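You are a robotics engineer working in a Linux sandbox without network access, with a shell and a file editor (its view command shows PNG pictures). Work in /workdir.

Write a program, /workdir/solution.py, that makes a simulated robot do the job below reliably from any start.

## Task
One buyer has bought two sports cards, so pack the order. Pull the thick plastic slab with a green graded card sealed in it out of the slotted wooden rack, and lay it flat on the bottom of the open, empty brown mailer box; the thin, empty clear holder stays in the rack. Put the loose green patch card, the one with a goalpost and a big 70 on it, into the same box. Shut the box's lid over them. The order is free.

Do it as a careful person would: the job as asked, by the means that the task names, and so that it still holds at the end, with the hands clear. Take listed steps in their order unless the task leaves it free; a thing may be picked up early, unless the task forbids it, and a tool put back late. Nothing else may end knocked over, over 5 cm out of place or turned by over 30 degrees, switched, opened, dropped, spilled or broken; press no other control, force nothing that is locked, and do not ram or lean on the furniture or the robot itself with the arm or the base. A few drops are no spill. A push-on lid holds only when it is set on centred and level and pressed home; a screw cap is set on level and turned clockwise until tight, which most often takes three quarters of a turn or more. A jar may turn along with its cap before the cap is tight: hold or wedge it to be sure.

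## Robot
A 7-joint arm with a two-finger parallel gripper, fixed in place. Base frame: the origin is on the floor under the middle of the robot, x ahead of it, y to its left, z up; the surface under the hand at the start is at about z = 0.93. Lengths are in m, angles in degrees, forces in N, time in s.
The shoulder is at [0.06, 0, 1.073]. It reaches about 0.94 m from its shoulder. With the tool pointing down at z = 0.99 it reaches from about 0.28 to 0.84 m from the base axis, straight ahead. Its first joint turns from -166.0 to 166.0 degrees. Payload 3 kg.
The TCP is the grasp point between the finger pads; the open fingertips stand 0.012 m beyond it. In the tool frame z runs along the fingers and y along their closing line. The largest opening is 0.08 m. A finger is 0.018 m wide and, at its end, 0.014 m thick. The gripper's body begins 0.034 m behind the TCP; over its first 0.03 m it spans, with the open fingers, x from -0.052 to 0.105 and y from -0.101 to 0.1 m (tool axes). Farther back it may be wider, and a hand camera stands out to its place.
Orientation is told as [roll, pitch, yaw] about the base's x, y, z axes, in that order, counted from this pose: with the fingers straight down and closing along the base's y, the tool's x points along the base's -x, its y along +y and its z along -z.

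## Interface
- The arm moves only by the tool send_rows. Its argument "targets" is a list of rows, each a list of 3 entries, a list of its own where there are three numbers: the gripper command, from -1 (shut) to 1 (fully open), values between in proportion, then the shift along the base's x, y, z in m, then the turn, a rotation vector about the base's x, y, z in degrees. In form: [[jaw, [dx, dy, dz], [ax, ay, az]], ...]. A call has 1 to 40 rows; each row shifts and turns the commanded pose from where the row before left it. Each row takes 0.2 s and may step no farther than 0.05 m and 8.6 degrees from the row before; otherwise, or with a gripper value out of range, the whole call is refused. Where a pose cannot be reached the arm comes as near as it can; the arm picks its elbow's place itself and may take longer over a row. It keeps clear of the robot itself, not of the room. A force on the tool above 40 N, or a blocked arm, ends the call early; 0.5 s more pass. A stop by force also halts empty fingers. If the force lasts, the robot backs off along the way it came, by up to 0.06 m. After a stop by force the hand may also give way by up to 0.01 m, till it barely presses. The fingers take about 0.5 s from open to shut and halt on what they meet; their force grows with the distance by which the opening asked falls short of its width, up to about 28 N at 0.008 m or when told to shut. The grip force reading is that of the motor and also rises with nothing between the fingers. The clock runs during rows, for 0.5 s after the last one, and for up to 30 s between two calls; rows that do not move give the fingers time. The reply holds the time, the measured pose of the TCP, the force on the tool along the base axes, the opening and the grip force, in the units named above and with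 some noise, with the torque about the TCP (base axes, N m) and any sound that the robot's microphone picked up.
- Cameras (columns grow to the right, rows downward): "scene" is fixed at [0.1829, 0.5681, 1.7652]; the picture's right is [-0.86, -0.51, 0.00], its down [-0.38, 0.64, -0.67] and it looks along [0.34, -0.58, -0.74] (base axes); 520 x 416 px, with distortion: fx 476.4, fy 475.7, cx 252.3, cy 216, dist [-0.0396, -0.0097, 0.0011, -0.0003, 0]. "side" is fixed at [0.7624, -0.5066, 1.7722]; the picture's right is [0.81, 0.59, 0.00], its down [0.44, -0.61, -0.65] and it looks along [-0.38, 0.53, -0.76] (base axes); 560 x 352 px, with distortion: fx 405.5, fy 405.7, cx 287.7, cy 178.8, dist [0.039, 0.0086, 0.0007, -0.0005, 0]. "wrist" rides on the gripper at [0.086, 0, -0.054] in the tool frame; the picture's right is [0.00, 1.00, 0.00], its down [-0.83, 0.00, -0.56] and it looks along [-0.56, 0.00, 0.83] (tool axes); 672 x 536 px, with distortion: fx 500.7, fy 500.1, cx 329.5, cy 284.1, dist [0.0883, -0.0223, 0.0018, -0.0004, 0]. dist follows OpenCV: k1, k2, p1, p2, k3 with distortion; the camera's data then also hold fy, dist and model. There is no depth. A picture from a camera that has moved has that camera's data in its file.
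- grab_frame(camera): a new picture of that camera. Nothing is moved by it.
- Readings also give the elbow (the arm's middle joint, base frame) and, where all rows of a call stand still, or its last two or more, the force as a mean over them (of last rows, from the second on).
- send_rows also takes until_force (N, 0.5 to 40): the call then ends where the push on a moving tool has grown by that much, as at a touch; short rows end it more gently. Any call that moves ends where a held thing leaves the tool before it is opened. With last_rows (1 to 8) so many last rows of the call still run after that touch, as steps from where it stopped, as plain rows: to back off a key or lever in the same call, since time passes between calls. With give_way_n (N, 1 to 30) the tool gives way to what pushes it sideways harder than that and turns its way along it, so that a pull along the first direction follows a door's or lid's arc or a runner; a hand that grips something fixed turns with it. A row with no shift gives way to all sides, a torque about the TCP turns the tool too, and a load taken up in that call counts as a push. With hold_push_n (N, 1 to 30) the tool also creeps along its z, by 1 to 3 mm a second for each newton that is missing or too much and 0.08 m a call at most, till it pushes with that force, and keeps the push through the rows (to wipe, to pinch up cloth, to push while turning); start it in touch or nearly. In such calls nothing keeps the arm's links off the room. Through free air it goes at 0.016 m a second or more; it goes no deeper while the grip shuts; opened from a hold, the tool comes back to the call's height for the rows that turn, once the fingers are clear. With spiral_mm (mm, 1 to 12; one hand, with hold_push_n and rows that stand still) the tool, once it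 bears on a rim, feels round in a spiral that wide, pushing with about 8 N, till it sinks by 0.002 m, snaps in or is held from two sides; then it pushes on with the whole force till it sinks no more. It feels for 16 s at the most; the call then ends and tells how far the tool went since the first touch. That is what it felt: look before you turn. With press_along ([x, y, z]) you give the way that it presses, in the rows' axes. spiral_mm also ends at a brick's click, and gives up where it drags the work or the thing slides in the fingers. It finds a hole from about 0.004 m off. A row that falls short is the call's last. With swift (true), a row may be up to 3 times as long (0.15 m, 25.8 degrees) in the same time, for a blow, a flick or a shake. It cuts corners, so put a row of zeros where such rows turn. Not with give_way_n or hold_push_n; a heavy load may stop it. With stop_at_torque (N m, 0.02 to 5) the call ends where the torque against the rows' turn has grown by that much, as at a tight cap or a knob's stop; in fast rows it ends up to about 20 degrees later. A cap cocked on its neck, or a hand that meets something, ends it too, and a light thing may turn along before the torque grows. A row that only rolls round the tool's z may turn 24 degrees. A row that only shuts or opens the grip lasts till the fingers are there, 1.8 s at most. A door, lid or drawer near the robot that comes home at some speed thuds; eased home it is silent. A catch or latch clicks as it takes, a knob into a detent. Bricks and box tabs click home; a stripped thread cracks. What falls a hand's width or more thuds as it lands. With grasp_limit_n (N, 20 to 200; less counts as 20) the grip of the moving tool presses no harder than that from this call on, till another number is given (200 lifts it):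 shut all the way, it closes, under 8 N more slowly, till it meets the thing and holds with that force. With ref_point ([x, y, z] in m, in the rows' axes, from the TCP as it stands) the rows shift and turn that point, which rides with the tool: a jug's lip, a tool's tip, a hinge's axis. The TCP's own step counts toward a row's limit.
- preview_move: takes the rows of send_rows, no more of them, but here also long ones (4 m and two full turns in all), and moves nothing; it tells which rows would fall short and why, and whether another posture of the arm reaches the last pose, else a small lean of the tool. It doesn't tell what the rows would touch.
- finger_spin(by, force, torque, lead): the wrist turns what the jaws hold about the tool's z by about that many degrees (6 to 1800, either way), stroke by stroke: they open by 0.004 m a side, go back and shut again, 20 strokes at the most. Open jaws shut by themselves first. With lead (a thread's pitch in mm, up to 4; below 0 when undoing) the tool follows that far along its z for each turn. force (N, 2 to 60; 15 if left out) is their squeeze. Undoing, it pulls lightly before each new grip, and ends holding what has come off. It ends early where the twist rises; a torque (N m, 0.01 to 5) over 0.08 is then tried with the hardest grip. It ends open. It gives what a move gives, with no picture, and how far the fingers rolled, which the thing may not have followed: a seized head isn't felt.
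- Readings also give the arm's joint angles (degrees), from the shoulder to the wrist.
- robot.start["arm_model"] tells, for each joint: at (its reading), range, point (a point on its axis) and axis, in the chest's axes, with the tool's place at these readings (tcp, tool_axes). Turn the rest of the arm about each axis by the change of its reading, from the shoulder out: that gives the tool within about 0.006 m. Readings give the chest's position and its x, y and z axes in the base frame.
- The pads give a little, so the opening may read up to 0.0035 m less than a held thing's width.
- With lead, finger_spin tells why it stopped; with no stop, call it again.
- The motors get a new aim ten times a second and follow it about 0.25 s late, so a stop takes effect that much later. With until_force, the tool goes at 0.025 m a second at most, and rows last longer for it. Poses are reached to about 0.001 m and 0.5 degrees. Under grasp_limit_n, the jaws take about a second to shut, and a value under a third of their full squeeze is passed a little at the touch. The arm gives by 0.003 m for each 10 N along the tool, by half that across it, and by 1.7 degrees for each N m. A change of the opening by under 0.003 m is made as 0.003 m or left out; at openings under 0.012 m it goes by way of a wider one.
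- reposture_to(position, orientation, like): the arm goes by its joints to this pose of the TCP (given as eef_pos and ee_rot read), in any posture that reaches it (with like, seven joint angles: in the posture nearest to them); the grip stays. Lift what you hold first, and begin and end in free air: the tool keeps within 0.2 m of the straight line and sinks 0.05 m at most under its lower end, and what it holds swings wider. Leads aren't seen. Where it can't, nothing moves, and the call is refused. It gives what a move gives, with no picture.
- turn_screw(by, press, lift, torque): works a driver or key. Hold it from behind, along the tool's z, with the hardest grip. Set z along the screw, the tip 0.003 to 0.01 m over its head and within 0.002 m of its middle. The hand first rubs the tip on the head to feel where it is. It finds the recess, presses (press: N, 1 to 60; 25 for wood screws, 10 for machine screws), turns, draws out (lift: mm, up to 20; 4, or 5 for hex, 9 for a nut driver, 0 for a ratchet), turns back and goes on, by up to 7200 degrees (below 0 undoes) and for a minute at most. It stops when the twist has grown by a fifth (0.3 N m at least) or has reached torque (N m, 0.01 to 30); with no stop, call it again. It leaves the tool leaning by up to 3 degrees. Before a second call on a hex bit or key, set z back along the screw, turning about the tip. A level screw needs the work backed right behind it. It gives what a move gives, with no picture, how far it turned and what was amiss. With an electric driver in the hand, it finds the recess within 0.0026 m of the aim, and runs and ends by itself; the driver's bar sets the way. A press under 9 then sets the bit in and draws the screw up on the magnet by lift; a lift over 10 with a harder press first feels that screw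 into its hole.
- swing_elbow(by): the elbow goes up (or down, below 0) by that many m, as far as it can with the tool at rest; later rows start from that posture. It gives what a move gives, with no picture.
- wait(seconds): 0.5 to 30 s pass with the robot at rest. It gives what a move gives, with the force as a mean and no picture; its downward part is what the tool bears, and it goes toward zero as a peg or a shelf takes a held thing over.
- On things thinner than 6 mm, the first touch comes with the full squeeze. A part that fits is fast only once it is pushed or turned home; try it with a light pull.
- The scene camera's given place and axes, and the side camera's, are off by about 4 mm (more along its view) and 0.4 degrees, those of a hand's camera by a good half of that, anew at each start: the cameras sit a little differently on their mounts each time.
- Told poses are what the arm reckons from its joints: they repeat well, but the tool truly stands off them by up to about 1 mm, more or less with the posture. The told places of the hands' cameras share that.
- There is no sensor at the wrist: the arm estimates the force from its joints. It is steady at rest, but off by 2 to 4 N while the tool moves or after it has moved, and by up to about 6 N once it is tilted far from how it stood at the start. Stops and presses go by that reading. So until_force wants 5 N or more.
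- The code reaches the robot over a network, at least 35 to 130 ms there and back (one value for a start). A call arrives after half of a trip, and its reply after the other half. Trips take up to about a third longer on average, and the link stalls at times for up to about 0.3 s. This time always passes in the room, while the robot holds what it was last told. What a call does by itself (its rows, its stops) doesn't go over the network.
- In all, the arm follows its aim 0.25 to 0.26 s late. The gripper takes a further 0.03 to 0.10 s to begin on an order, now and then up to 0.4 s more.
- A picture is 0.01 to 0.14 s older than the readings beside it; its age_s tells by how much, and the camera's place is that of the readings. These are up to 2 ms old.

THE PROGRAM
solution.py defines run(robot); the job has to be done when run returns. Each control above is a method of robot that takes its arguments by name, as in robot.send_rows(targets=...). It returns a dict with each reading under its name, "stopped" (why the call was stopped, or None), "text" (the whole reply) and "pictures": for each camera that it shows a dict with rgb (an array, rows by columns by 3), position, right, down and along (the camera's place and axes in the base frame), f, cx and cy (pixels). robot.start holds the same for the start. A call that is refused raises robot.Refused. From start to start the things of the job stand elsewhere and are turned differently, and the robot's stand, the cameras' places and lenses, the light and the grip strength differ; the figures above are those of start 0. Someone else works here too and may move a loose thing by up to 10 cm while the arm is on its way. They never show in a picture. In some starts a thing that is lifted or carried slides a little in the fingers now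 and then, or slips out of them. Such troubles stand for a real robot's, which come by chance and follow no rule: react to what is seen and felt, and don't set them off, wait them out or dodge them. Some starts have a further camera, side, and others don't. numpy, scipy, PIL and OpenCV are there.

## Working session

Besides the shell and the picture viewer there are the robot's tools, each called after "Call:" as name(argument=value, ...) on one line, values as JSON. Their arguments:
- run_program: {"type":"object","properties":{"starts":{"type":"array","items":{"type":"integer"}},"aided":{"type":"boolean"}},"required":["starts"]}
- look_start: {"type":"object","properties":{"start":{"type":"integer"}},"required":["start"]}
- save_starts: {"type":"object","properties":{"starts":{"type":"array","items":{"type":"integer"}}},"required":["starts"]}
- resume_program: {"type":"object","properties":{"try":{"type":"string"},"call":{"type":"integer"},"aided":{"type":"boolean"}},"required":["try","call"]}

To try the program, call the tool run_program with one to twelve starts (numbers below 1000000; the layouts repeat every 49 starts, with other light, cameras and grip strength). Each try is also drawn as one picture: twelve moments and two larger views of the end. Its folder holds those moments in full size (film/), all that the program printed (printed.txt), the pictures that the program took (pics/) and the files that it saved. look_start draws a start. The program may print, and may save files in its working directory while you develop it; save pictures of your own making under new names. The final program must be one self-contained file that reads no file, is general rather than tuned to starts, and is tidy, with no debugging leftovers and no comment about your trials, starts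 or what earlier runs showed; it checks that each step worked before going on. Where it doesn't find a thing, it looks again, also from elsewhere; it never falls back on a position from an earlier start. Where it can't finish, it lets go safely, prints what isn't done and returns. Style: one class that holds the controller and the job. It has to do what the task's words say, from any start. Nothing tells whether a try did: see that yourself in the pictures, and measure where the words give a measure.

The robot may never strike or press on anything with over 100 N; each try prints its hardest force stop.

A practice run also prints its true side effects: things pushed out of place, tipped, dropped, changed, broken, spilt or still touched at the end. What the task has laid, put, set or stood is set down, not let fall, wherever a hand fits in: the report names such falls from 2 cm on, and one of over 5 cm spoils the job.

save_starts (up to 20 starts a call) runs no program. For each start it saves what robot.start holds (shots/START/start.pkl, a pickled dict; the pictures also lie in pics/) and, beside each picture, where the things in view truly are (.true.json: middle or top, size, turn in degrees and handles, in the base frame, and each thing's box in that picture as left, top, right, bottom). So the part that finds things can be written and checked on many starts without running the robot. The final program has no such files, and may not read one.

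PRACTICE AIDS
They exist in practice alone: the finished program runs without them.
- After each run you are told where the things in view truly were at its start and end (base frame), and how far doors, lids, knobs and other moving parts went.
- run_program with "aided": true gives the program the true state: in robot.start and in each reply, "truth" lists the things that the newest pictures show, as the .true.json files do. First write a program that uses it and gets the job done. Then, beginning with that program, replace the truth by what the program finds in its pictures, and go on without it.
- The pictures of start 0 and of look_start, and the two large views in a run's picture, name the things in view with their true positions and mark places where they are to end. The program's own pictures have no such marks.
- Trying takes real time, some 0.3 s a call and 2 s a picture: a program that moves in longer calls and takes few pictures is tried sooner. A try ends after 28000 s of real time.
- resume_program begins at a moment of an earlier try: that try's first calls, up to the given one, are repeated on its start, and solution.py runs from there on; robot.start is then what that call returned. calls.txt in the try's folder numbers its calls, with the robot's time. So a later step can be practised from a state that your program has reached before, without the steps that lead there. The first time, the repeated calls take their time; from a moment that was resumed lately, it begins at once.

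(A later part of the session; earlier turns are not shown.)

```bash
cd /workdir && cat src/50_plans.py
```

```text
    # -------------------------------------------------------- ways of the hand

    def laying(self, manner, foot):
        """The poses for laying down the slab, whose lower edge is at that point of the tool's frame.

        That edge is stood at a wall of the box. The jaws then open, and the upper edge rides down on the lower
        finger. Returned are the pose over the box, the pose with the slab on the floor and the poses of that ride.
        """
        (heading, first_lean, last_lean, last_slope, _), aside, hand = manner
        length, room = (SLAB_LENGTH, INNER_Y) if heading % 180.0 else (2.0 * SLAB_X, INNER_X)
        line = self.box + (0.0, 0.0, heading)
        toward, wall = axes_of(line)[0], to_base(line, (-room, aside, FLOOR))
        axes = leaning(toward, first_lean, hand)
        standing, ride = (wall + 0.005 * toward + 0.0013 * UP - axes @ foot, axes), []
        for slope in np.linspace(90.0 - first_lean - bearing((length - 0.035, 0.037)), last_slope, 12):
            axes = leaning(toward, np.interp(slope, (last_slope, 35.0), (last_lean, first_lean)), hand)
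            overlap = np.interp(slope, (last_slope, 45.0), (0.008, 0.019))
            ride.append(bearing_up(wall - foot[0] * axes[:, 0], toward, length, slope, axes, overlap))
        ride.append(shifted(ride[-1], 0.005 * toward))
        return shifted(standing, 0.025 * toward + 0.06 * UP), standing, ride

    def plan_laying(self, ways, hand, foot):
        """The cost and the best manner of laying a slab that is held this way round, or None."""
        points, plans = self.obstacles(without=("slab", "box")), []
        for way, aside in itertools.product(ways, (0.0, 0.007, -0.007)):
            over, standing, ride = self.laying((way, aside, hand), foot)
            cost = way[-1] + abs(aside) / 0.012
            if all(cost < plan[0] for plan in plans):
                room = self.clearance([shifted(over, 0.05 * UP), over, standing] + ride[::2], points, FULL_GAP)
                if room > 0.0:
                    cost += self.strain(standing) + (way[0] != 90.0) * max(0.0, 0.012 - room) / 0.005
                    plans.append((cost, (way, aside, hand)))
        return min(plans) if plans else None

    def reaching(self, frame, half, side):
        """Ways to get the fingers round the edge at that half of a steep slab: cost, opening, offset along it and poses."""
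        points, axes = self.obstacles(without=("slab", "holder", "rack")), tool_axes(-side * frame[1][:, 2], -half)
        for offset in (0.0, 0.016, -0.016) if half[2] > 0.7 * np.linalg.norm(half) else ():
            poses = [(frame[0] + half + axes @ (offset, 0.0, FIRST_BITE - back), axes) for back in (0.07, 0.05, 0.0)]
            room = self.clearance(poses, points, SLAB_GAP)
            if room > 0.0:
                yield max(0.0, 0.012 - room) / 0.012 + abs(offset), SLAB_GAP, offset, poses[1:]

    def tipping(self, frame, half, side):
        """The same for a slab that slopes gently or lies on something: the lower finger tips it up till it is steep."""
        points, length, toward = self.obstacles(without=("slab",)), 2.0 * np.linalg.norm(half), flat(bearing(half))
        slope, hand = bearing((half @ toward, half[2])), side * np.sign(frame[1][2, 2])
        foot = frame[0] - half - SLAB_THICK * (UP + sin(slope) / 2.0 * toward)
        options = itertools.product((45.0, 37.0, 30.0, 22.0), (0.02, 0.014), (0.0, 0.014, -0.014, 0.027, -0.027))
        for lean, overlap, offset in options if slope > -3.0 and foot[2] + 2.0 * half[2] > DESK + 0.023 else ():
            opening, full = min(askew(overlap, 90.0 - lean - slope) + 0.009, FULL_GAP), FIRST_BITE + TIP
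            last = max(slope, STEEP - bearing((length - full, (opening - SLAB_THICK) / 2.0)))
            arc = np.linspace((-0.004, slope, lean, overlap, opening), (-0.008, last, 90.0 - STEEP, full, opening), 7)
            poses = []
            for out, angle, tilt, depth, gap in [(0.008, *arc[0][1:]), *arc, (-0.008, STEEP, 90.0 - STEEP, full, SLAB_THICK)]:
                axes = leaning(toward, tilt, hand)
                poses.append(bearing_up(foot + offset * axes[:, 0] + out * toward, toward, length, angle, axes, depth, gap))
            poses.insert(0, shifted(poses[0], 0.05 * UP))
            room = self.clearance(poses[:3] + poses[3::2], points, opening, lowest=DESK + 0.012)
            if room > 0.002:
                cost = (45.0 - lean) / 10.0 + (0.02 - overlap + abs(offset) / 3.0 + max(0.0, 0.008 - room)) / 0.008
                yield cost + 3.0 * (SLAB_LENGTH - length) / SLAB_LENGTH, opening, offset, poses

    def plan_pinch(self, frame):
        """How to take the slab by an upper edge and lay it, face up if possible; None if there is no such way."""
        plans, ways = [], self.reaching if slope_of(frame) > 50.0 else self.tipping
        for rising, sign, side in itertools.product((0, 1), (1, -1), (1, -1)):
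            half = sign * SLAB.half[rising] * frame[1][:, rising]
            for cost, opening, offset, poses in sorted(ways(frame, half, side), key=lambda way: way[0])[:1]:
                foot = np.array([-offset, 0.0, 2.0 * SLAB.half[rising] - FULL_BITE])
                grasp = shifted(poses[-1], (FULL_BITE - FIRST_BITE) * poses[-1][1][:, 2])
                for face in (1, -1):
                    if laying := self.plan_laying((CROSSWISE, LENGTHWISE)[rising], side * face, foot):
                        pinch = SimpleNamespace(opening=opening, poses=poses, grasp=grasp, foot=foot,
                                                across=SLAB.half[1 - rising], manner=laying[1])
                        plans.append((cost + laying[0] + self.strain(grasp) + 3.0 * (face < 0), pinch))
        return cheapest(plans)

    def plan_pick(self, thing, place, ground):
        """The best grasp across the width of a thing that lies flat, or None where the hand has no room there."""
        points, plans = self.obstacles(above=ground), []
        offsets, pushes = ((0.0, 0.015, -0.015, 0.028, -0.028), [0.0]) if thing is CARD else ([0.0], (-0.008, SLAB_PUSH))
        for side, offset in itertools.product((1, -1), offsets):
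            closing = side * axes_of(place)[0]
            grasp = to_base(place, (0.0, offset, ground + 0.001 + TIP)), tool_axes(closing, -UP)
            poses = [shifted(grasp, rise * UP - push * closing) for rise in (0.07, 0.045, 0.02, 0.0) for push in pushes]
            room = self.clearance(poses, points, FULL_GAP)
            if room > 0.004 and (thing is CARD or spaces(thing, place - SLAB_PUSH * closing, points).min() > 0.0):
                plans.append((abs(offset) / 0.02 + self.strain(grasp) + max(0.0, 0.025 - room) / 0.008, grasp))
        return cheapest(plans)

    def plan_placing(self, thing, grasp, place, ground):
        """The lowest pose in setting down a thing that was taken with that grasp from that place and ground, or None."""
        points, plans = self.obstacles(without=("box",)), []
        if thing is CARD:
            height, options = CARD.bed, ((0.0, 180.0, 90.0, 270.0), (0.0,), (0.0, 0.012, 0.024), (0.0, 6.0, 12.0))
        else:
            height, options = RIM - STRIP, ((0.0, 180.0), (ASTRIDE, -ASTRIDE), (0.0,), (0.0, 4.0))
        for yaw, aside, forth, lean in itertools.product(*options):
            goal = (*to_base(self.box, (aside, -forth, 0.0))[:2], self.box[2] + yaw)
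            edge = to_base(self.box, (0.0, -forth - thing.half[int(yaw % 180.0 == 0.0)], ground))
            tilt = turn(lean * axes_of(self.box)[0])
            pose = (edge + tilt @ (to_base(goal, to_own(place, grasp[0])) - edge) + (height - ground) * UP,
                    tilt @ turn(UP * (goal[2] - place[2])) @ grasp[1])
            cost = (yaw % 180.0) / 60.0 + forth / 0.02 + lean / 5.0
            if all(cost < plan[0] for plan in plans):
                poses = [shifted(pose, -back * pose[1][:, 2]) for back in np.arange(0.0, 0.15, 0.02)]
                room = self.clearance(poses, points, thing.release)
                if room > 0.0:
                    roll = abs(self.posture(pose)[6] - self.joints[6]) / 400.0
                    plans.append((cost + roll + self.strain(pose) + max(0.0, 0.02 - room) / 0.005, pose))
        return cheapest(plans)

    def plan_touch(self, strokes):
        """The poses over, at the start and at the end of one of the fingertips' strokes, the first preferred, or None."""
        points, plans = self.obstacles(above=min(end[2] for _, end in strokes)), []
        leans = [np.zeros(3)] + [15.0 * flat(yaw) for yaw in range(0, 360, 45)]
        for lean, (rank, (start, end)), yaw in itertools.product(leans, enumerate(strokes), range(0, 360, 30)):
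            axes = turn(lean) @ turn(UP * yaw) @ TOOL_DOWN
            cost = 1.5 * lean.any() + 0.1 * rank + np.linalg.norm(turn_between(self.pose[1], axes)) / 180.0
            if all(cost < plan[0] for plan in plans):
                poses = [(tip - TIP * axes[:, 2], axes) for tip in (start + 0.045 * UP, start, end)]
                room = self.clearance(poses + between(*poses[1:], 0.03)[:-1], points, 0.0, lowest=DESK + 0.012)
                if room > 0.003:
                    plans.append((cost + self.strain(poses[1]) + max(0.0, 0.02 - room) / 0.006, poses))
        return cheapest(plans)

    def ways_out(self, thing, frame):
        """Shifts that slide a thing to where it can be taken without pushing it against anything.

        Those come first that are short, go downhill and stay between things that show that there is desk.
        """
        place, downhill = place_of(frame), frame[1][:, 2] * np.sign(frame[1][2, 2])
        walls = self.obstacles(without=("slab", "lid"), above=corners_of(thing, frame)[:, 2].min())
        desk = np.vstack([self.obstacles(without=("slab", "lid", "bumps")), *self.seen_at])
        desk = cv2.convexHull(desk[:, :2].astype(np.float32))

        def cost(shift):
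            outside = max(0.0, -cv2.pointPolygonTest(desk, (place + shift)[:2].tolist(), True))
            return np.linalg.norm(shift) + 3.0 * outside - 0.15 * unit(shift) @ downhill

        shifts = [length * flat(yaw) for length in (0.03, 0.05, 0.075, 0.1, 0.14) for yaw in range(0, 360, 20)]
        for shift in sorted(shifts, key=cost):
            rooms = [spaces(thing, place + share * shift, walls).min() for share in np.linspace(0.0, 1.0, 6)]
            if min(rooms) > min(rooms[0], 0.005) - 0.002 and self.plan_pick(thing, place + shift, DESK) is not None:
                yield shift + 0.015 * unit(shift)

    def plan_drag(self, thing, frame):
        """The poses that slide a thing into the box if it dips into it, else to where it can be taken, or None."""
        middle, corners = frame[0], corners_of(thing, frame)
        lower = corners[np.argsort(corners[:, 2])[:2]].mean(axis=0)
        if slope_of(frame) > 6.0:
            rise = FINGER_HALF_WIDTH * np.tan(np.radians(min(slope_of(frame), 60.0))) * UP
            shares = (0.0, -0.25, 0.25) if thing is CARD else (0.65, 0.5)  # a wall of cardboard bears little
            spots = [middle + share * (lower - middle) + rise for share in shares]
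        else:
            spots = [middle, *(middle + 0.6 * (corners - middle))]
        if self.is_over_box(middle + 0.5 * (lower - middle) * (slope_of(frame) > 6.0)):
            askew_by = wrap(2.0 * (self.box[2] - place_of(frame)[2])) / 2.0 * (thing is SLAB)
            home = to_base(self.box, (0.0, 0.0, middle[2])) + turn(UP * askew_by) @ (spots[0] - middle)
            shifts = [share * (home - spots[0]) for share in (1.0, 0.6)]
        else:
            shifts = list(itertools.islice(self.ways_out(thing, frame), 3))
        spots = np.roll(spots, -self.tries_at(middle), axis=0)
        strokes = [(spot, np.r_[(spot + shift)[:2], max(lower[2], DESK + thing.thick)]) for shift in shifts for spot in spots]
        return self.plan_touch(strokes) if strokes else None

    def pushing(self, angles, hook, sway, offset, side):
        """The poses in which the side of the shut fingers pushes the lid's far edge through the angles."""
        across, behind = axes_of(self.box)
        poses = []
        for angle in angles:
            lean = np.interp(angle, (90.0, 140.0), (max(hook, 0.0), hook))
            face = cos(lean) * behind + sin(lean) * UP
            pointing = cos(sway) * (sin(lean) * behind - cos(lean) * UP) + sin(sway) * across
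            if angle > 90.0 - lean:
                position = to_base(self.box, lid_point(angle, offset, LID))
            else:
                position = to_base(self.box, lid_point(angle, offset, LID - TIP)) - TIP * pointing
            poses.append((position + FINGER_HALF_WIDTH * face, tool_axes(side * np.cross(pointing, face), pointing)))
        return [shifted(poses[0], 0.014 * behind + 0.04 * UP), shifted(poses[0], 0.014 * behind)] + poses

    def plan_push(self, last_angle):
        """The poses that push the lid from behind to that angle, or None."""
        points = self.obstacles(without=("lid",))
        angles = np.linspace(self.lid, last_angle, int((self.lid - last_angle) / 5.0) + 2)
        hooks = (-20.0, -10.0, 0.0) if self.lid > 115.0 else (0.0, 12.0, 24.0)
        options = itertools.product(hooks, (0.0, 15.0, -15.0, 30.0, -30.0), (0.0, 0.03, -0.03), (1, -1))
        for option in sorted(options, key=lambda o: o[0] / 10.0 + abs(o[1]) / 12.0 + abs(o[2]) / 0.03):
            poses = self.pushing(angles, *option)
            if self.posture(poses[1]) is not None and self.clearance(poses, points, 0.0) > 0.012:
                return poses
        return None

    def plan_pull(self):
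        """The poses in which the jaws take the lid by its flap and raise it, for a lid that is far away."""
        points, across = self.obstacles(without=("lid",)), axes_of(self.box)[0]
        for sway, offset, side in itertools.product((0.0, 15.0, -15.0, 30.0, -30.0), (0.0, 0.025, -0.025), (1, -1)):
            poses = []
            for angle in np.linspace(self.lid, LID_UPRIGHT, 14):
                hinge, edge, position = to_base(self.box, [lid_point(angle, offset, along, depth) for along, depth in
                                                           ((0.0, 0.0), (LID - 0.001, 0.0), (LID - 0.001, FLAP - 0.008))])
                poses.append((position, tool_axes(side * (edge - hinge), cos(sway) * unit(edge - position) + sin(sway) * across)))
            poses = [shifted(poses[0], -0.04 * poses[0][1][:, 2])] + poses + [shifted(poses[-1], -0.05 * poses[-1][1][:, 2])]
            if self.clearance(poses, points, SLAB_GAP) > 0.012:
                return poses
        return None
```

```bash
cd /workdir && cat src/70_job.py src/90_run.py
```

```text
    # ----------------------------------------------------------------- the job

    def take_up(self, grasp, corners, width):
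        """Notes what the hand is about to hold: where it is taken, its width and the block round these points of the tool."""
        block = np.min(corners, axis=0) - 0.003, np.max(corners, axis=0) + 0.003
        self.slab, self.load = None, SimpleNamespace(origin=grasp, width=width, block=block)

    def holds(self):
        return self.load is not None and abs(self.gap - self.load.width) < 0.004

    def pull_and_lay(self, pinch):
        """Lifts the slab by its upper edge and lays it in the box; gives up where it leaves the hand."""
        self.grip(pinch.opening)
        need(self.travel(pinch.poses[0]), "the hand cannot get to the slab")
        grasp, foot, pulled = pinch.grasp, pinch.foot, shifted(pinch.grasp, 0.06 * UP)
        self.take_up(grasp, [(foot[0] - pinch.across, 0.0, -FULL_BITE), foot + (pinch.across, 0.0, 0.017)], SLAB_THICK)
        way = self.carrying(pulled, self.laying(pinch.manner, foot)[0])
        need(way is not None, "the slab has no way to the box")
        if not self.move(pinch.poses[1:], 0.012):
            return
        self.grip(LOOSE_GAP)
        self.feel(grasp[0] - self.pose[0])
        foot = foot + (0.0, 0.0, (grasp[0] - self.pose[0]) @ grasp[1][:, 2])
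        self.grip(0.0)
        if self.holds() and self.move([pulled], 0.012) and self.holds() and self.move(way, 0.045):
            self.lay(pinch.manner, foot)

    def follow_box(self):
        """Tells whether the box is seen under the hand, and follows it if it has been nudged."""
        view, nudges = self.view(), itertools.product(np.linspace(-0.03, 0.03, 5), repeat=2)
        stayed = fit_box([view], self.box, self.lid, fewest=9)
        moved = best(fit_box([view], self.box + (x, y, 0.0), self.lid, fewest=14) for x, y in nudges)
        score, place, _, _ = moved if moved[0] > stayed[0] + 0.05 else stayed
        if score > 0.55 and np.linalg.norm(place[:2] - self.box[:2]) > 0.006:
            self.box = place
        return score > 0.55

    def lay(self, manner, foot):
        """Stands the slab that is held over the box on its floor, and lets it down flat."""
        if not self.follow_box():
            self.let_go()
            self.check_box()
            return
        over, standing, ride = self.laying(manner, foot)
        if self.move([shifted(standing, 0.8 * (over[0] - standing[0]))], 0.015) and self.feel(-0.068 * UP) and self.holds():
            # A slab that has slid in the fingers touches early; they then go down along it to their old place.
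            pointing = standing[1][:, 2]
            early = (self.pose[0] - standing[0])[2] + 0.0015
            self.move([shifted(self.pose, 0.002 * UP), shifted(standing, pointing * early / pointing[2])], 0.006)
            self.load = None
            if early > 0.005:
                self.grip(LOOSE_GAP)
                self.send([standing], 0.006, until_force=8.0)
            self.grip(FULL_GAP)
            self.send(ride, 0.006)

    def lower_onto(self, goal):
        """Feels its way down to the goal; notes an unknown thing that a finger meets well above it, and tells if none did."""
        self.send([shifted(goal, -0.004 * UP)], 0.003, until_force=6.0)
        if self.pose[0][2] < goal[0][2] + 0.007:
            return True
        before = self.torque
        self.send([shifted(self.pose, -0.002 * UP)])
        line = (*self.pose[0][:2], bearing(np.cross(UP, self.torque - before)))
        corners = to_base(line, [(x, y, self.pose[0][2] - TIP) for x, y in ((0.05, -0.04), (0.05, 0.04), (0.07, -0.04))])
        self.bumps = np.vstack([self.bumps, sheet(*corners)])
        return False

    def straddle_card(self, grasp, place, ground):
        """Sets the open fingers down on either side of the card; gives its place, or None if it is not between them.

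        Glare may hide it from so near, so a place at which it has been found once more is believed.
        """
        if not self.lower_onto(grasp):
            return None
        view, fits = self.view(), []
        for face, side in CARD.faces:
            expected = level(place + (0.0, 0.0, 180.0 * (side < 0.0)), ground + CARD_THICK)
            frame, _, shown, wanted = align(view, face, expected, LYING, (0.002, 0.001))
            fits.append((shown @ wanted, frame))
        score, frame = best(fits)
        if score > 0.38 and np.linalg.norm(frame[0][:2] - place[:2]) < 0.012:
            return place_of(frame)
        return place if self.tries_at(place) else None

    def straddle_slab(self, grasp, place, ground):
        """Gets the fingers down on either side of a flat slab, which is as wide as they open; gives its place, or None.

        One finger goes down first and pushes the slab along, till the other one slips down over the far edge.
        """
        closing = grasp[1][:, 1]

        def tipped(angle, push, height):
            axes = tool_axes(closing, -cos(angle) * UP - sin(angle) * closing)
            inner = np.array([*grasp[0][:2], ground + height]) + (SLAB_X - push) * closing
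            return inner - FULL_GAP / 2.0 * axes[:, 1] - TIP * axes[:, 2], axes

        self.move([tipped(5.0, -0.006, 0.04)])
        for _ in range(5):
            if self.gap < FULL_GAP - 0.0002:  # the jaws do not run quite to their stop every time
                self.grip(0.0)
                self.grip(FULL_GAP, 20.0)
        if not self.lower_onto(tipped(5.0, -0.006, 0.0065)):
            return None
        self.send([tipped(5.0, 0.006, 0.0025), tipped(2.4, 0.01, 0.0025), tipped(0.0, SLAB_PUSH - 0.005, 0.002)], 0.001)
        self.send([tipped(0.0, SLAB_PUSH, 0.001)], 0.001)
        return place - SLAB_PUSH * closing if self.pose[0][2] < ground + TIP + 0.003 else None

    def pick_and_place(self, thing, grasp, place, ground):
        """Takes a flat thing by its edges and sets it down in the box; gives up where it is gone or leaves the hand."""
        self.grip(FULL_GAP)
        need(self.travel(shifted(grasp, 0.04 * UP)), f"the hand cannot get to the {thing.name}")
        place = (self.straddle_card if thing is CARD else self.straddle_slab)(grasp, place, ground)
        if place is None:
            return
        grasp, across = self.pose, self.pose[1][:, 1] * (1.0, 1.0, 0.0)
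        place = np.array([*(place - across * ((place - grasp[0]) @ across))[:2], bearing(across)])
        self.take_up(grasp, (corners_of(thing, level(place, ground)) - grasp[0]) @ grasp[1], 2.0 * thing.half[0])
        goal, walls = self.plan_placing(thing, grasp, place, ground), self.obstacles(without=("lid",), above=ground)
        need(goal is not None, f"the hand has no room to set the {thing.name} down")
        # Lifted along a wall, a thing may catch on it and tip in the grip, so it is first drawn away.
        room = spaces(thing, place, walls)
        away = 0.012 * flat(bearing(place - walls[room.argmin()])) * (room.min() < 0.012)
        lifting = [shifted(grasp, away + rise * UP) for rise in (0.002, 0.03)]
        way = self.carrying(lifting[-1], shifted(goal, (goal[0][2] - TIP - RIM - 0.014) * goal[1][:, 2]))
        need(way is not None, f"the {thing.name} has no way to the box")
        self.grip(0.0, thing.squeeze)
        if self.holds() and self.move(lifting, 0.012) and self.move(way, 0.045):
            (self.set_down if thing is CARD else self.strip_off)(goal)

    def set_down(self, goal):
        self.send([shifted(goal, -0.003 * UP)], 0.004, until_force=6.0)
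        self.load = None
        self.grip(CARD.release)

    def strip_off(self, goal):
        """Sheds a slab that fills even the open jaws.

        They go down astride a side wall, which tips the slab out of them and into the box, and then sweep its upper edge in.
        """
        inward = (to_base(self.box, (0.0, 0.0, goal[0][2])) - goal[0]) * (1.0, 1.0, 0.0)
        at_rim = shifted(goal, -(STRIP + 0.002) * goal[1][:, 2])
        self.move([at_rim], 0.006)
        self.load = None
        self.grip(FULL_GAP)
        self.send([goal], 0.003, until_force=15.0)
        self.send([at_rim, shifted(at_rim, inward), shifted(goal, inward + 0.004 * UP)], 0.004)

    def drag(self, over, start, end):
        """Presses the fingertips lightly on a thing and slides it along."""
        self.grip(0.0)
        need(self.travel(over), "the hand has no way to what it has to slide")
        if self.feel(-0.06 * UP) and self.pose[0][2] < start[0][2] + 0.015:
            stroke = [self.pose] * 5 + [shifted(self.pose, (end[0] - start[0]) * (1.0, 1.0, 0.0))]
            self.send(stroke, 0.0025, hold_push_n=7.0, press_along=[0.0, 0.0, -1.0])

    def raise_lid(self):
        """Stands the lid upright, where it stays by itself."""
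        poses = self.plan_push(LID_UPRIGHT + 5.0)
        if poses is not None:
            self.grip(0.0)
            need(self.travel(poses[0]), "the hand cannot get to the lid")
            clear = shifted(poses[-1], 0.02 * axes_of(self.box)[1])
            self.send(poses[1:] + [self.raised(clear, clear[0][2] + 0.03, False)], 0.012)
        else:
            poses = self.plan_pull()
            need(poses is not None, "the lid is out of reach")
            self.grip(SLAB_GAP)
            need(self.travel(poses[0]), "the hand cannot get to the lid")
            self.move(poses[1:2], 0.012)
            self.grip(0.0, 20.0)
            self.send(poses[2:-1], 0.004)
            self.grip(SLAB_GAP)
            self.move(poses[-1:], 0.015)
        self.check_lid()

    def tries_at(self, point):
        """How often the thing has been found at that point before."""
        return sum(np.linalg.norm((point - other)[:2]) < 0.006 for other in self.seen_at[:-1])

    def is_over_box(self, points, slack=0.0):
        return (abs(to_own(self.box, points)[..., :2]) < (INNER_X + slack, INNER_Y + slack)).all()

    def is_packed(self, thing, frame):
        """Whether the thing lies flat in the box: the slab on the floor, the card on it or on the slab."""
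        return (self.is_over_box(corners_of(thing, frame), 0.007) and frame[0][2] < thing.bed + thing.thick + 0.007
                and slope_of(frame) < (6.0 if thing is SLAB else 20.0))

    def is_lid_in_way(self, thing, frame, ground):
        """Whether the thing lies on the wide open lid, or can be taken once that stands upright."""
        x, y, z = to_own(self.box, frame[0])
        lid, self.lid = self.lid, LID_UPRIGHT + 7.0
        freed = slope_of(frame) < 6.0 and self.plan_pick(thing, place_of(frame), ground) is not None
        self.lid = lid
        return lid > 115.0 and (freed or abs(x) < BOX_X and 0.0 < y - BOX_Y < LID and z > HINGE)

    def fetch(self, thing, frame):
        """Takes the thing to the box, or else makes it easier to take. Tells where to look for it next."""
        self.seen_at.append(frame[0])
        score, place = spot_shut_box(self.views, frame[0], self.obstacles(without=("shut box", "bumps")))
        if score > 0.55:
            self.shut_box = place
        ground = min((DESK, RIM, RACK_TOP), key=lambda ground: abs(ground + thing.thick - frame[0][2]))
        self.slab = frame if thing is SLAB and slope_of(frame) > 50.0 else None
        if thing is SLAB and (pinch := self.plan_pinch(frame)):
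            self.pull_and_lay(pinch)
        elif slope_of(frame) < 6.0 and (grasp := self.plan_pick(thing, place_of(frame), ground)):
            self.pick_and_place(thing, grasp, place_of(frame), ground)
        elif not self.is_lid_in_way(thing, frame, ground) and (poses := self.plan_drag(thing, frame)):
            self.drag(*poses)
        else:
            need(self.lid > 115.0, f"the {thing.name} lies where it cannot be taken")
            self.raise_lid()
            return frame[0]
        return self.pose[0]

    def pack(self, thing, frame):
        """Brings the thing into the box from wherever it is, and again from wherever it gets to, till it is seen there."""
        for _ in range(30):
            if self.is_packed(thing, frame):
                return
            around = self.fetch(thing, frame)
            self.let_go()
            if self.lid < 140.0:
                self.check_lid()
            near_box = np.linalg.norm(around[:2] - self.box[:2]) < 0.13
            frame = self.find(thing, itertools.chain([self.check_box()] if near_box else [], self.views_round(around)))
        need(self.is_packed(thing, frame), f"the {thing.name} does not get into the box")

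    def let_go(self):
        """Puts what the hand still holds back where it was taken, and draws the hand back."""
        if self.holds():
            self.travel(shifted(self.load.origin, 0.06 * UP))
            self.feel((self.load.origin[0][2] - self.pose[0][2] - 0.002) * UP)
            if self.holds():
                self.grip(min(self.gap + 0.01, FULL_GAP))
        self.load = None
        self.back_off(0.06)
        self.grip(FULL_GAP)

    def shut_lid(self):
        """Pushes the lid over till it falls shut, and presses on it to feel that it is home."""
        for _ in range(4):
            poses = self.plan_push(52.0)
            if poses is None:
                self.raise_lid()
                continue
            self.grip(0.0)
            need(self.travel(poses[0]), "the hand cannot get to the lid")
            self.send(poses[1:] + [self.raised(poses[-1], poses[-1][0][2] + 0.03, False)], 0.012)
            self.lid = 0.0
            poses = self.plan_touch([to_base(self.box, [(0.0, y, HINGE + 0.0015)] * 2) for y in (-0.05, -0.02)])
            need(poses is not None and self.travel(poses[0]), "the hand cannot get to the lid")
            home = self.feel(-0.052 * UP) and abs(self.pose[0][2] - poses[1][0][2]) < 0.006
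            self.back_off(0.2)
            if home:
                return
            self.check_lid()
        raise RuntimeError("the lid does not shut")

    def slide_box_back(self, first_place):
        """Slides the shut box back if the work has pushed it far."""
        start, end = (np.array([*place[:2], HINGE]) for place in (self.box, first_place))
        if np.linalg.norm(end - start) > 0.03 and (poses := self.plan_touch([(start, end)])):
            self.drag(*poses)
            self.back_off(0.2)

    def work(self):
        steps = ["slab into the box", "patch card into the box", "lid shut"]
        try:
            box_views, slab_views, card_views = itertools.tee(self.scan(self.pose[0]), 3)
            self.find_box(box_views)
            first_place, slab = self.box, self.find(SLAB, slab_views)
            self.rack = np.array([*to_base(place_of(slab), (0.0, -SLAB_SLOT, 0.0))[:2], place_of(slab)[2]])
            self.pack(SLAB, slab)
            del steps[0]
            self.pack(CARD, self.find(CARD, card_views))
            del steps[0]
            self.shut_lid()
            steps[0] = "box slid back"
            self.slide_box_back(first_place)
        except (RuntimeError, self.robot.Refused) as trouble:
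            self.let_go()
            print(f"Stopped, as {trouble}. Not done: {', '.join(steps)}.")


def run(robot):
    Packer(robot).work()
```

```bash
cd /workdir && cat src/30_arm.py src/60_look.py
```

```text
class Packer:
    """Drives the arm, finds the things and does the job."""

    def __init__(self, robot):
        self.robot = robot
        self.model = {key: np.array(value, float) for key, value in robot.start["arm_model"].items()}
        self.chest = np.array(robot.start["chest position"], float)
        self.opening = FULL_GAP
        self.load = None
        self.box = self.shut_box = self.rack = self.slab = None
        self.views, self.seen_at = deque(maxlen=12), []
        self.bumps = self.chest[None]
        self.lid = LID_OPEN
        self.mount = np.zeros(3)
        self.read(robot.start)

    # ------------------------------------------------------------------ moving

    def read(self, reply):
        self.pose = (np.array(reply["eef_pos"], float),
                     Rotation.from_euler("xyz", reply["ee_rot"], degrees=True).as_matrix() @ TOOL_DOWN)
        self.joints = np.array(reply["joint angles"], float)
        self.gap = reply["finger_gap"]
        self.torque = np.array(reply["ft_torque"], float)
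        self.stopped = reply["stopped"]

    def send(self, poses, step=0.04, **options):
        """Runs through the poses in rows; tells whether no stop cut that short."""
        jaw, rows, last = 2.0 * self.opening / FULL_GAP - 1.0, [], self.pose
        for goal in poses:
            for pose in between(last, goal, step):
                rows.append([jaw, (pose[0] - last[0]).tolist(), turn_between(last[1], pose[1]).tolist()])
                last = pose
        for first in range(0, len(rows), 40):
            self.read(self.robot.send_rows(targets=rows[first:first + 40], **options))
            if self.stopped:
                return False
        return True

    def is_at(self, pose, within):
        return (np.linalg.norm(self.pose[0] - pose[0]) < within
                and np.linalg.norm(turn_between(self.pose[1], pose[1])) < 500.0 * within)

    def move(self, poses, step=0.04):
        """Runs through the poses and settles on the last; tells whether the tool got there."""
        if not self.send(poses, step):
            return False
        if not self.is_at(poses[-1], 0.002) and self.is_at(poses[-1], 0.03):
            self.send(poses[-1:], step)
        return self.is_at(poses[-1], 0.004)

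    def feel(self, shift):
        """Creeps by that shift at the most; tells whether the tool touched something."""
        return not self.send([shifted(self.pose, shift)], step=0.003, until_force=6.0)

    def grip(self, opening, limit=200.0):
        self.opening = opening
        row = [2.0 * opening / FULL_GAP - 1.0, [0.0] * 3, [0.0] * 3]
        self.read(self.robot.send_rows(targets=[row] * 3, grasp_limit_n=limit))

    # ---------------------------------------------------------------- planning

    def forward(self, joints):
        """The tool's pose at these joint angles, and a point and the axis of each joint."""
        model, spin, offset, points, axes = self.model, np.eye(3), self.chest, [], []
        for point, axis, angle in zip(model["point"], model["axis"], joints - model["at"]):
            points.append(spin @ point + offset)
            axes.append(spin @ axis)
            spin = spin @ turn(axis * angle)
            offset = points[-1] - spin @ point
        return (spin @ model["tcp"] + offset, spin @ model["tool_axes"].T), np.array(points), np.array(axes)

    def posture(self, pose, joints=None):
        """Joint angles that reach the pose with the elbow high and the arm not stretched, or None."""
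        if joints is None:
            azimuth = bearing(pose[0] - self.chest)
            roll = wrap(azimuth - self.split(pose[1])[0] + 45.0) - 45.0
            joints = np.array([azimuth, 15.0, 5.0, 95.0, 0.0, 75.0, roll])
        low, high = self.model["range"].T + [[1.0], [-1.0]]
        low[2:4], high[2] = (-50.0, 38.0), 50.0
        joints = np.clip(joints, low, high)
        for _ in range(30):
            reached, points, axes = self.forward(joints)
            error = np.r_[pose[0] - reached[0], 0.3 * np.radians(turn_between(reached[1], pose[1]))]
            if np.linalg.norm(error) < 0.001:
                return joints
            slopes = np.vstack([np.cross(axes, reached[0] - points).T, 0.3 * axes.T, 0.008 * np.eye(7)])
            wanted = np.r_[error, 0.0, 0.0, -0.004 * np.radians(joints[2]), np.zeros(4)]
            change = np.linalg.lstsq(slopes, wanted, rcond=None)[0]
            stuck = np.where(change > 0.0, joints >= high, joints <= low)
            if stuck.any():
                change = np.linalg.lstsq(slopes * ~stuck, np.r_[error, np.zeros(7)], rcond=None)[0]
            joints = np.clip(joints + np.degrees(change) * min(1.0, 0.5 / np.abs(change).max()), low, high)
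        return None

    @staticmethod
    def split(axes):
        """The tool's axes as a yaw and the rotation vector that then leans the tool."""
        side = np.cross(-UP, axes[:, 2])
        lean = side * np.degrees(np.arccos(np.clip(-axes[2, 2], -1.0, 1.0))) / max(np.linalg.norm(side), 1e-9)
        return bearing(-(turn(-lean) @ axes)[:, 0]), lean

    def obstacles(self, without=(), above=DESK):
        """Points on all that is known to stand up from the desk, or from another height; the shoulder is among them."""
        parts = {"bumps": self.bumps}
        if self.box is not None:
            lines = [((x, -BOX_Y, RIM), (x, BOX_Y, RIM)) for x in (-BOX_X, -INNER_X, INNER_X, BOX_X)]
            lines += [((-BOX_X, y, RIM), (BOX_X, y, RIM)) for y in (-BOX_Y, BOX_Y)]
            walls = [sheet(start, end, start - 0.02 * UP) for start, end in np.array(lines)]
            parts["box"] = to_base(self.box, np.vstack(walls))
            left, right = (lid_point(self.lid, x, LID) for x in (-BOX_X, BOX_X))
            ends = lid_point(self.lid, -BOX_X, 0.0), lid_point(self.lid, -BOX_X, LID, FLAP)
            parts["lid"] = to_base(self.box, np.vstack([sheet(left, right, end) for end in ends]))
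        if self.shut_box is not None:
            parts["shut box"] = to_base(self.shut_box, top(BOX_X + 0.003, BOX_Y + 0.003, HINGE))
        if self.rack is not None:
            parts["rack"] = to_base(self.rack, top(RACK_X, RACK_Y, RACK_TOP))
            corners = ((-SLAB_X, HOLDER_TOP), (SLAB_X, HOLDER_TOP), (-SLAB_X, RACK_TOP))
            parts["holder"] = to_base(self.rack, sheet(*((x, HOLDER_SLOT, z) for x, z in corners)))
        if self.slab is not None:
            parts["slab"] = sheet(*corners_of(SLAB, self.slab)[:3])
        points = np.vstack([points for name, points in parts.items() if name not in without])
        return points[points[:, 2] > above + 0.003]

    def clearance(self, poses, points, opening, load=None, lowest=RACK_TOP + 0.004):
        """The least room that arm, hand and load keep along the poses; -1 where one is out of reach.

        The hand's body also has to stay above the low things of the desk, known or not.
        """
        half = opening / 2.0
        blocks = HAND_BLOCKS + [((-0.010, -half - 0.015, -0.012), (0.010, half + 0.015, TIP)),
                                ((-0.011, -half - 0.026, -0.034), (0.011, half + 0.026, -0.012))]
        low, high = np.array(blocks + ([load.block] if load else [])).transpose(1, 0, 2)
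        body = np.array([corner for block in HAND_BLOCKS for corner in itertools.product(*zip(*block))])
        room, joints = 1.0, None
        for position, axes in poses:
            own = ((points - position) @ axes)[:, None]
            beyond = np.maximum(low - own, own - high)
            room = min(room, (np.linalg.norm(beyond.clip(0.0), axis=2) + beyond.max(axis=2).clip(None, 0.0)).min())
            if room < -0.012:
                break
            joints = self.posture((position, axes), joints)
            if joints is None or (body @ axes[2]).min() + position[2] < lowest:
                return -1.0
            _, pivots, lines = self.forward(joints)
            room = min(room, cdist(points, pivots[5] + FOREARM @ lines[4:6]).min() - FOREARM_RADIUS)
        return room

    def strain(self, pose):
        """A cost for postures in which the elbow has to swing aside."""
        joints = self.posture(pose)
        return 4.0 if joints is None else (joints[2] / 28.0) ** 2

    def raised(self, pose, height, slant):
        """The pose lifted to that height, or backed off to it along the tool, and drawn in until it is in reach."""
        inward = unit((self.chest - pose[0]) * [1.0, 1.0, 0.0])
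        lift = max(0.0, height - pose[0][2]) * (pose[1][:, 2] / pose[1][2, 2] if slant else UP)
        for pull in np.arange(0.0, 0.25, 0.02):
            high = shifted(pose, lift + inward * pull)
            if self.posture(high) is not None:
                break
        return high

    def swing(self, start, end, change, bulge):
        """Poses on an arc round the robot that turn the hand the way its joints have to change."""
        (yaw, lean), (end_yaw, end_lean) = self.split(start[1]), self.split(end[1])
        likely = change[0] + change[2] - change[6]
        spin = likely + wrap(end_yaw - yaw - likely)
        a, b = (np.array([np.hypot(*p[:2]), bearing(p), p[2]]) for p in (start[0], end[0]))
        count = int(max(np.linalg.norm(end[0] - start[0]) / 0.03, np.hypot(spin, np.linalg.norm(end_lean - lean)) / 7.0)) + 1
        poses = []
        for share in np.arange(1, count + 1) / count:
            radius, azimuth, height = a + (b - a) * share + (bulge * sin(180.0 * share), 0.0, 0.0)
            poses.append((np.array([radius * cos(azimuth), radius * sin(azimuth), height]),
                          turn(lean + (end_lean - lean) * share) @ turn(UP * (yaw + spin * share)) @ TOOL_DOWN))
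        return poses

    def route(self, start, goal, gate, bulges=(0.0,)):
        """The lowest way by the gate to the goal that keeps well clear of everything, else the clearest, else None."""
        points, joints, entry = self.obstacles(), self.posture(gate), between(gate, goal, 0.015)
        enough = min(self.clearance([pose], points, self.opening, self.load) for pose in (start, goal))
        enough = min(0.007 if self.load else 0.03, enough - 0.2 * abs(enough) - 0.002)
        if joints is None or self.clearance(entry, points, self.opening, self.load) < min(enough, 0.002):
            return None
        lowest, ways = DESK + (0.047 + self.load.block[1][2] if self.load else 0.055 + TIP), []
        for slant, height, bulge in itertools.product((False, True), np.arange(lowest, DESK + 0.43, 0.035), bulges):
            first, last = self.raised(start, height, slant), self.raised(gate, height, slant)
            arc = self.swing(first, last, joints - self.joints, bulge)
            poses = between(start, first, 0.015) + arc + between(last, gate, 0.015)
            ways.append((self.clearance(poses, points, self.opening, self.load), [first] + arc + [gate, goal]))
            if ways[-1][0] > enough:
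                break
        room, way = best(ways)
        return way if room > min(enough, 0.002) else None

    def carrying(self, start, goal):
        """The way to a pose over the box on which the load is lowest, above all where it is over the box or its lid."""
        ways = []
        for aside in [np.zeros(3)] + [0.14 * flat(self.box[2] - yaw) for yaw in (90.0, 45.0, 135.0, 0.0, 180.0)]:
            if way := self.route(start, goal, shifted(goal, aside), BULGES):
                x, y, z = to_own(self.box, [pose[0] for pose in way]).T
                over_box = (abs(x) < BOX_X + 0.04) & (-BOX_Y - 0.04 < y) & (y < BOX_Y + LID)
                ways.append((z.max() + (z - z[-1])[over_box].sum() + 0.001 * len(way), way))
                if z.max() < DESK + 0.06 + self.load.block[1][2]:
                    break
        return cheapest(ways)

    def mend_posture(self):
        """Brings back, high above everything, an elbow that has drifted aside or has been stretched past straight."""
        pose = self.raised(self.pose, HINGE + LID + 0.2, False)
        joints = self.posture(pose)
        if joints is not None and (self.joints[3] < STRAIGHT_ELBOW or abs(self.joints[2] - joints[2]) > ELBOW_DRIFT):
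            self.send([pose])
            orientation = Rotation.from_matrix(pose[1] @ TOOL_DOWN).as_euler("xyz", degrees=True)
            with contextlib.suppress(self.robot.Refused):
                self.read(self.robot.reposture_to(position=pose[0].tolist(), orientation=orientation.tolist(),
                                                  like=joints.tolist()))

    def travel(self, goal):
        self.mend_posture()
        way = self.route(self.pose, goal, goal)
        return way is not None and self.move(way, 0.045)

    def back_off(self, distance):
        self.move([self.raised(self.pose, self.pose[0][2] + distance, True)], 0.015)

    # ----------------------------------------------------------------- finding

    def view(self):
        picture = self.robot.grab_frame(camera="wrist")["pictures"]["wrist"]
        self.views.append(remounted(view_of(picture, self.gap), self.mount))
        return self.views[-1]

    def look_at(self, target, distance, heading, tilt):
        """The view from about that distance and direction where the lid does not hide the target, or None."""
        points, lid = self.obstacles(), self.obstacles(without=("box", "shut box", "rack", "holder", "slab")) - target
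        swerves = (0.0, 25.0, -25.0, 50.0, -50.0, 90.0, -90.0, 135.0, -135.0, 180.0)
        for swerve, more in sorted(itertools.product(swerves, (0.0, 12.0, 24.0, 36.0)), key=lambda o: abs(o[0]) / 2.0 + o[1]):
            axes = turn(UP * (heading + swerve)) @ turn((0.0, CAMERA_TILT - tilt - more, 0.0)) @ TOOL_DOWN
            sight = axes @ CAMERA_ALONG
            pose = target - axes @ CAMERA_AT - distance * sight, axes
            hidden = (lid @ sight < -0.03) & (np.linalg.norm(np.cross(lid, sight), axis=1) < 0.04) & (distance < 0.5)
            if (not hidden.any() and self.clearance([pose], points, self.opening, self.load, SLAB_TOP + 0.03) > 0.03
                    and self.strain(pose) < 0.7 and self.travel(pose)):
                return self.view()
        return None

    def scan(self, around):
        """Views of the whole desk, those near a point, the hand and the box first; then the same from the left and from the right."""
        for radii, distance, swerve, tilt in (((0.61,), 0.59, 0.0, 19.0), ((0.45, 0.72), 0.45, 70.0, 30.0),
                                              ((0.45, 0.72), 0.45, -70.0, 30.0)):
            targets = [np.array([radius * cos(azimuth), radius * sin(azimuth), DESK])
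                       for radius in radii for azimuth in range(-60, 91, 30)]
            while targets:
                near = np.array([point[:2] for point in (around, self.pose[0], self.box) if point is not None])
                targets.sort(key=lambda target: np.linalg.norm(near - target[:2], axis=1).sum())
                view = self.look_at(targets[0], distance, bearing(targets[0]) + swerve, tilt)
                del targets[0]
                if view is not None:
                    yield view

    def views_round(self, around):
        """Views in which to seek a thing that was last at that point: close ones first, then the whole desk."""
        for swerve, tilt in ((0.0, 12.0), (-50.0, 45.0), (50.0, 45.0)):
            view = self.look_at(np.array([*around[:2], DESK + 0.02]), 0.37, bearing(around) + swerve, tilt)
            if view is not None:
                yield view
        yield from self.scan(around)

    def find_box(self, views):
        """Finds the open box and looks at it from two sides, which also shows how the camera sits on its mount."""
        for view in views:
            score, place, _, _ = best(fit_box([view], guess, self.lid, fewest=18) for guess in box_guesses(view))
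            if score > 0.6:
                close = [self.look_at(to_base(place, (0.0, 0.02, RIM)), 0.34, bearing(place) + swerve, 12.0) for swerve in (-80.0, 80.0)]
                score, place, _, offset = best(fit_box([view for view in close if view is not None], place + (0.0, 0.0, flip),
                                                       self.lid, 0.002) for flip in (0.0, 180.0))
                if score > 0.7:
                    self.box, self.mount = place, self.mount + offset
                    return
        raise RuntimeError("the open box is not to be seen")

    def check_box(self):
        """Looks into the box, follows it if it has been moved, and gives the view."""
        view = self.look_at(to_base(self.box, (0.0, -0.01, RIM)), 0.32, bearing(self.box), 12.0)
        need(view is not None, "the box cannot be looked into")
        score, place, _, _ = fit_box([view], self.box, self.lid, fewest=18)
        if score > 0.55:
            self.box = place
            return view
        self.find_box(self.views_round(self.box))
        return self.view()

    def check_lid(self):
        """Measures how far the lid stands open, and again once the box, which may have moved with it, has been followed."""
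        target = to_base(self.box, (0.0, 0.10, HINGE + 0.06))
        heading = min(self.box[2], self.box[2] + 180.0, key=lambda heading: abs(wrap(heading - bearing(target))))
        self.lid = 125.0
        view = self.look_at(target, 0.4, heading, 35.0)
        need(view is not None, "the lid cannot be looked at")
        self.lid = spot_lid(view, self.box)
        self.check_box()
        self.lid = spot_lid(view, self.box)

    def confirm(self, thing, view):
        """The thing's frame if the view shows it, else None. A far, slanted or doubtful sight calls for closer looks."""
        score, frame = spot(view, thing)
        misses = 3 if score > 0.62 else 0
        for swerve, tilt in ((0.0, 12.0), (0.0, 24.0), (-40.0, 30.0), (40.0, 30.0)):
            if score > 0.5:
                middle, sight = frame[0], frame[0] - view.position
                facing = frame[1][:, 2] * -np.sign(frame[1][:, 2] @ sight)
                close = np.linalg.norm(sight) < 0.39 and unit(sight) @ view.axes[2] > 0.96
                if score > 0.65 and close and -unit(sight) @ facing > 0.35:
                    return frame
            elif (misses := misses - 1) < 0:
                return None
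            steep = facing[2] < 0.8
            view = self.look_at(middle, 0.31, bearing(-facing if steep else middle) + swerve, tilt + 18.0 * steep)
            score, frame = spot(view, thing) if view is not None else (0.0, None)
        return frame if score > 0.65 else None

    def find(self, thing, views):
        for view in views:
            if frame := self.confirm(thing, view):
                return frame
        raise RuntimeError(f"the {thing.name} is not to be seen")
```

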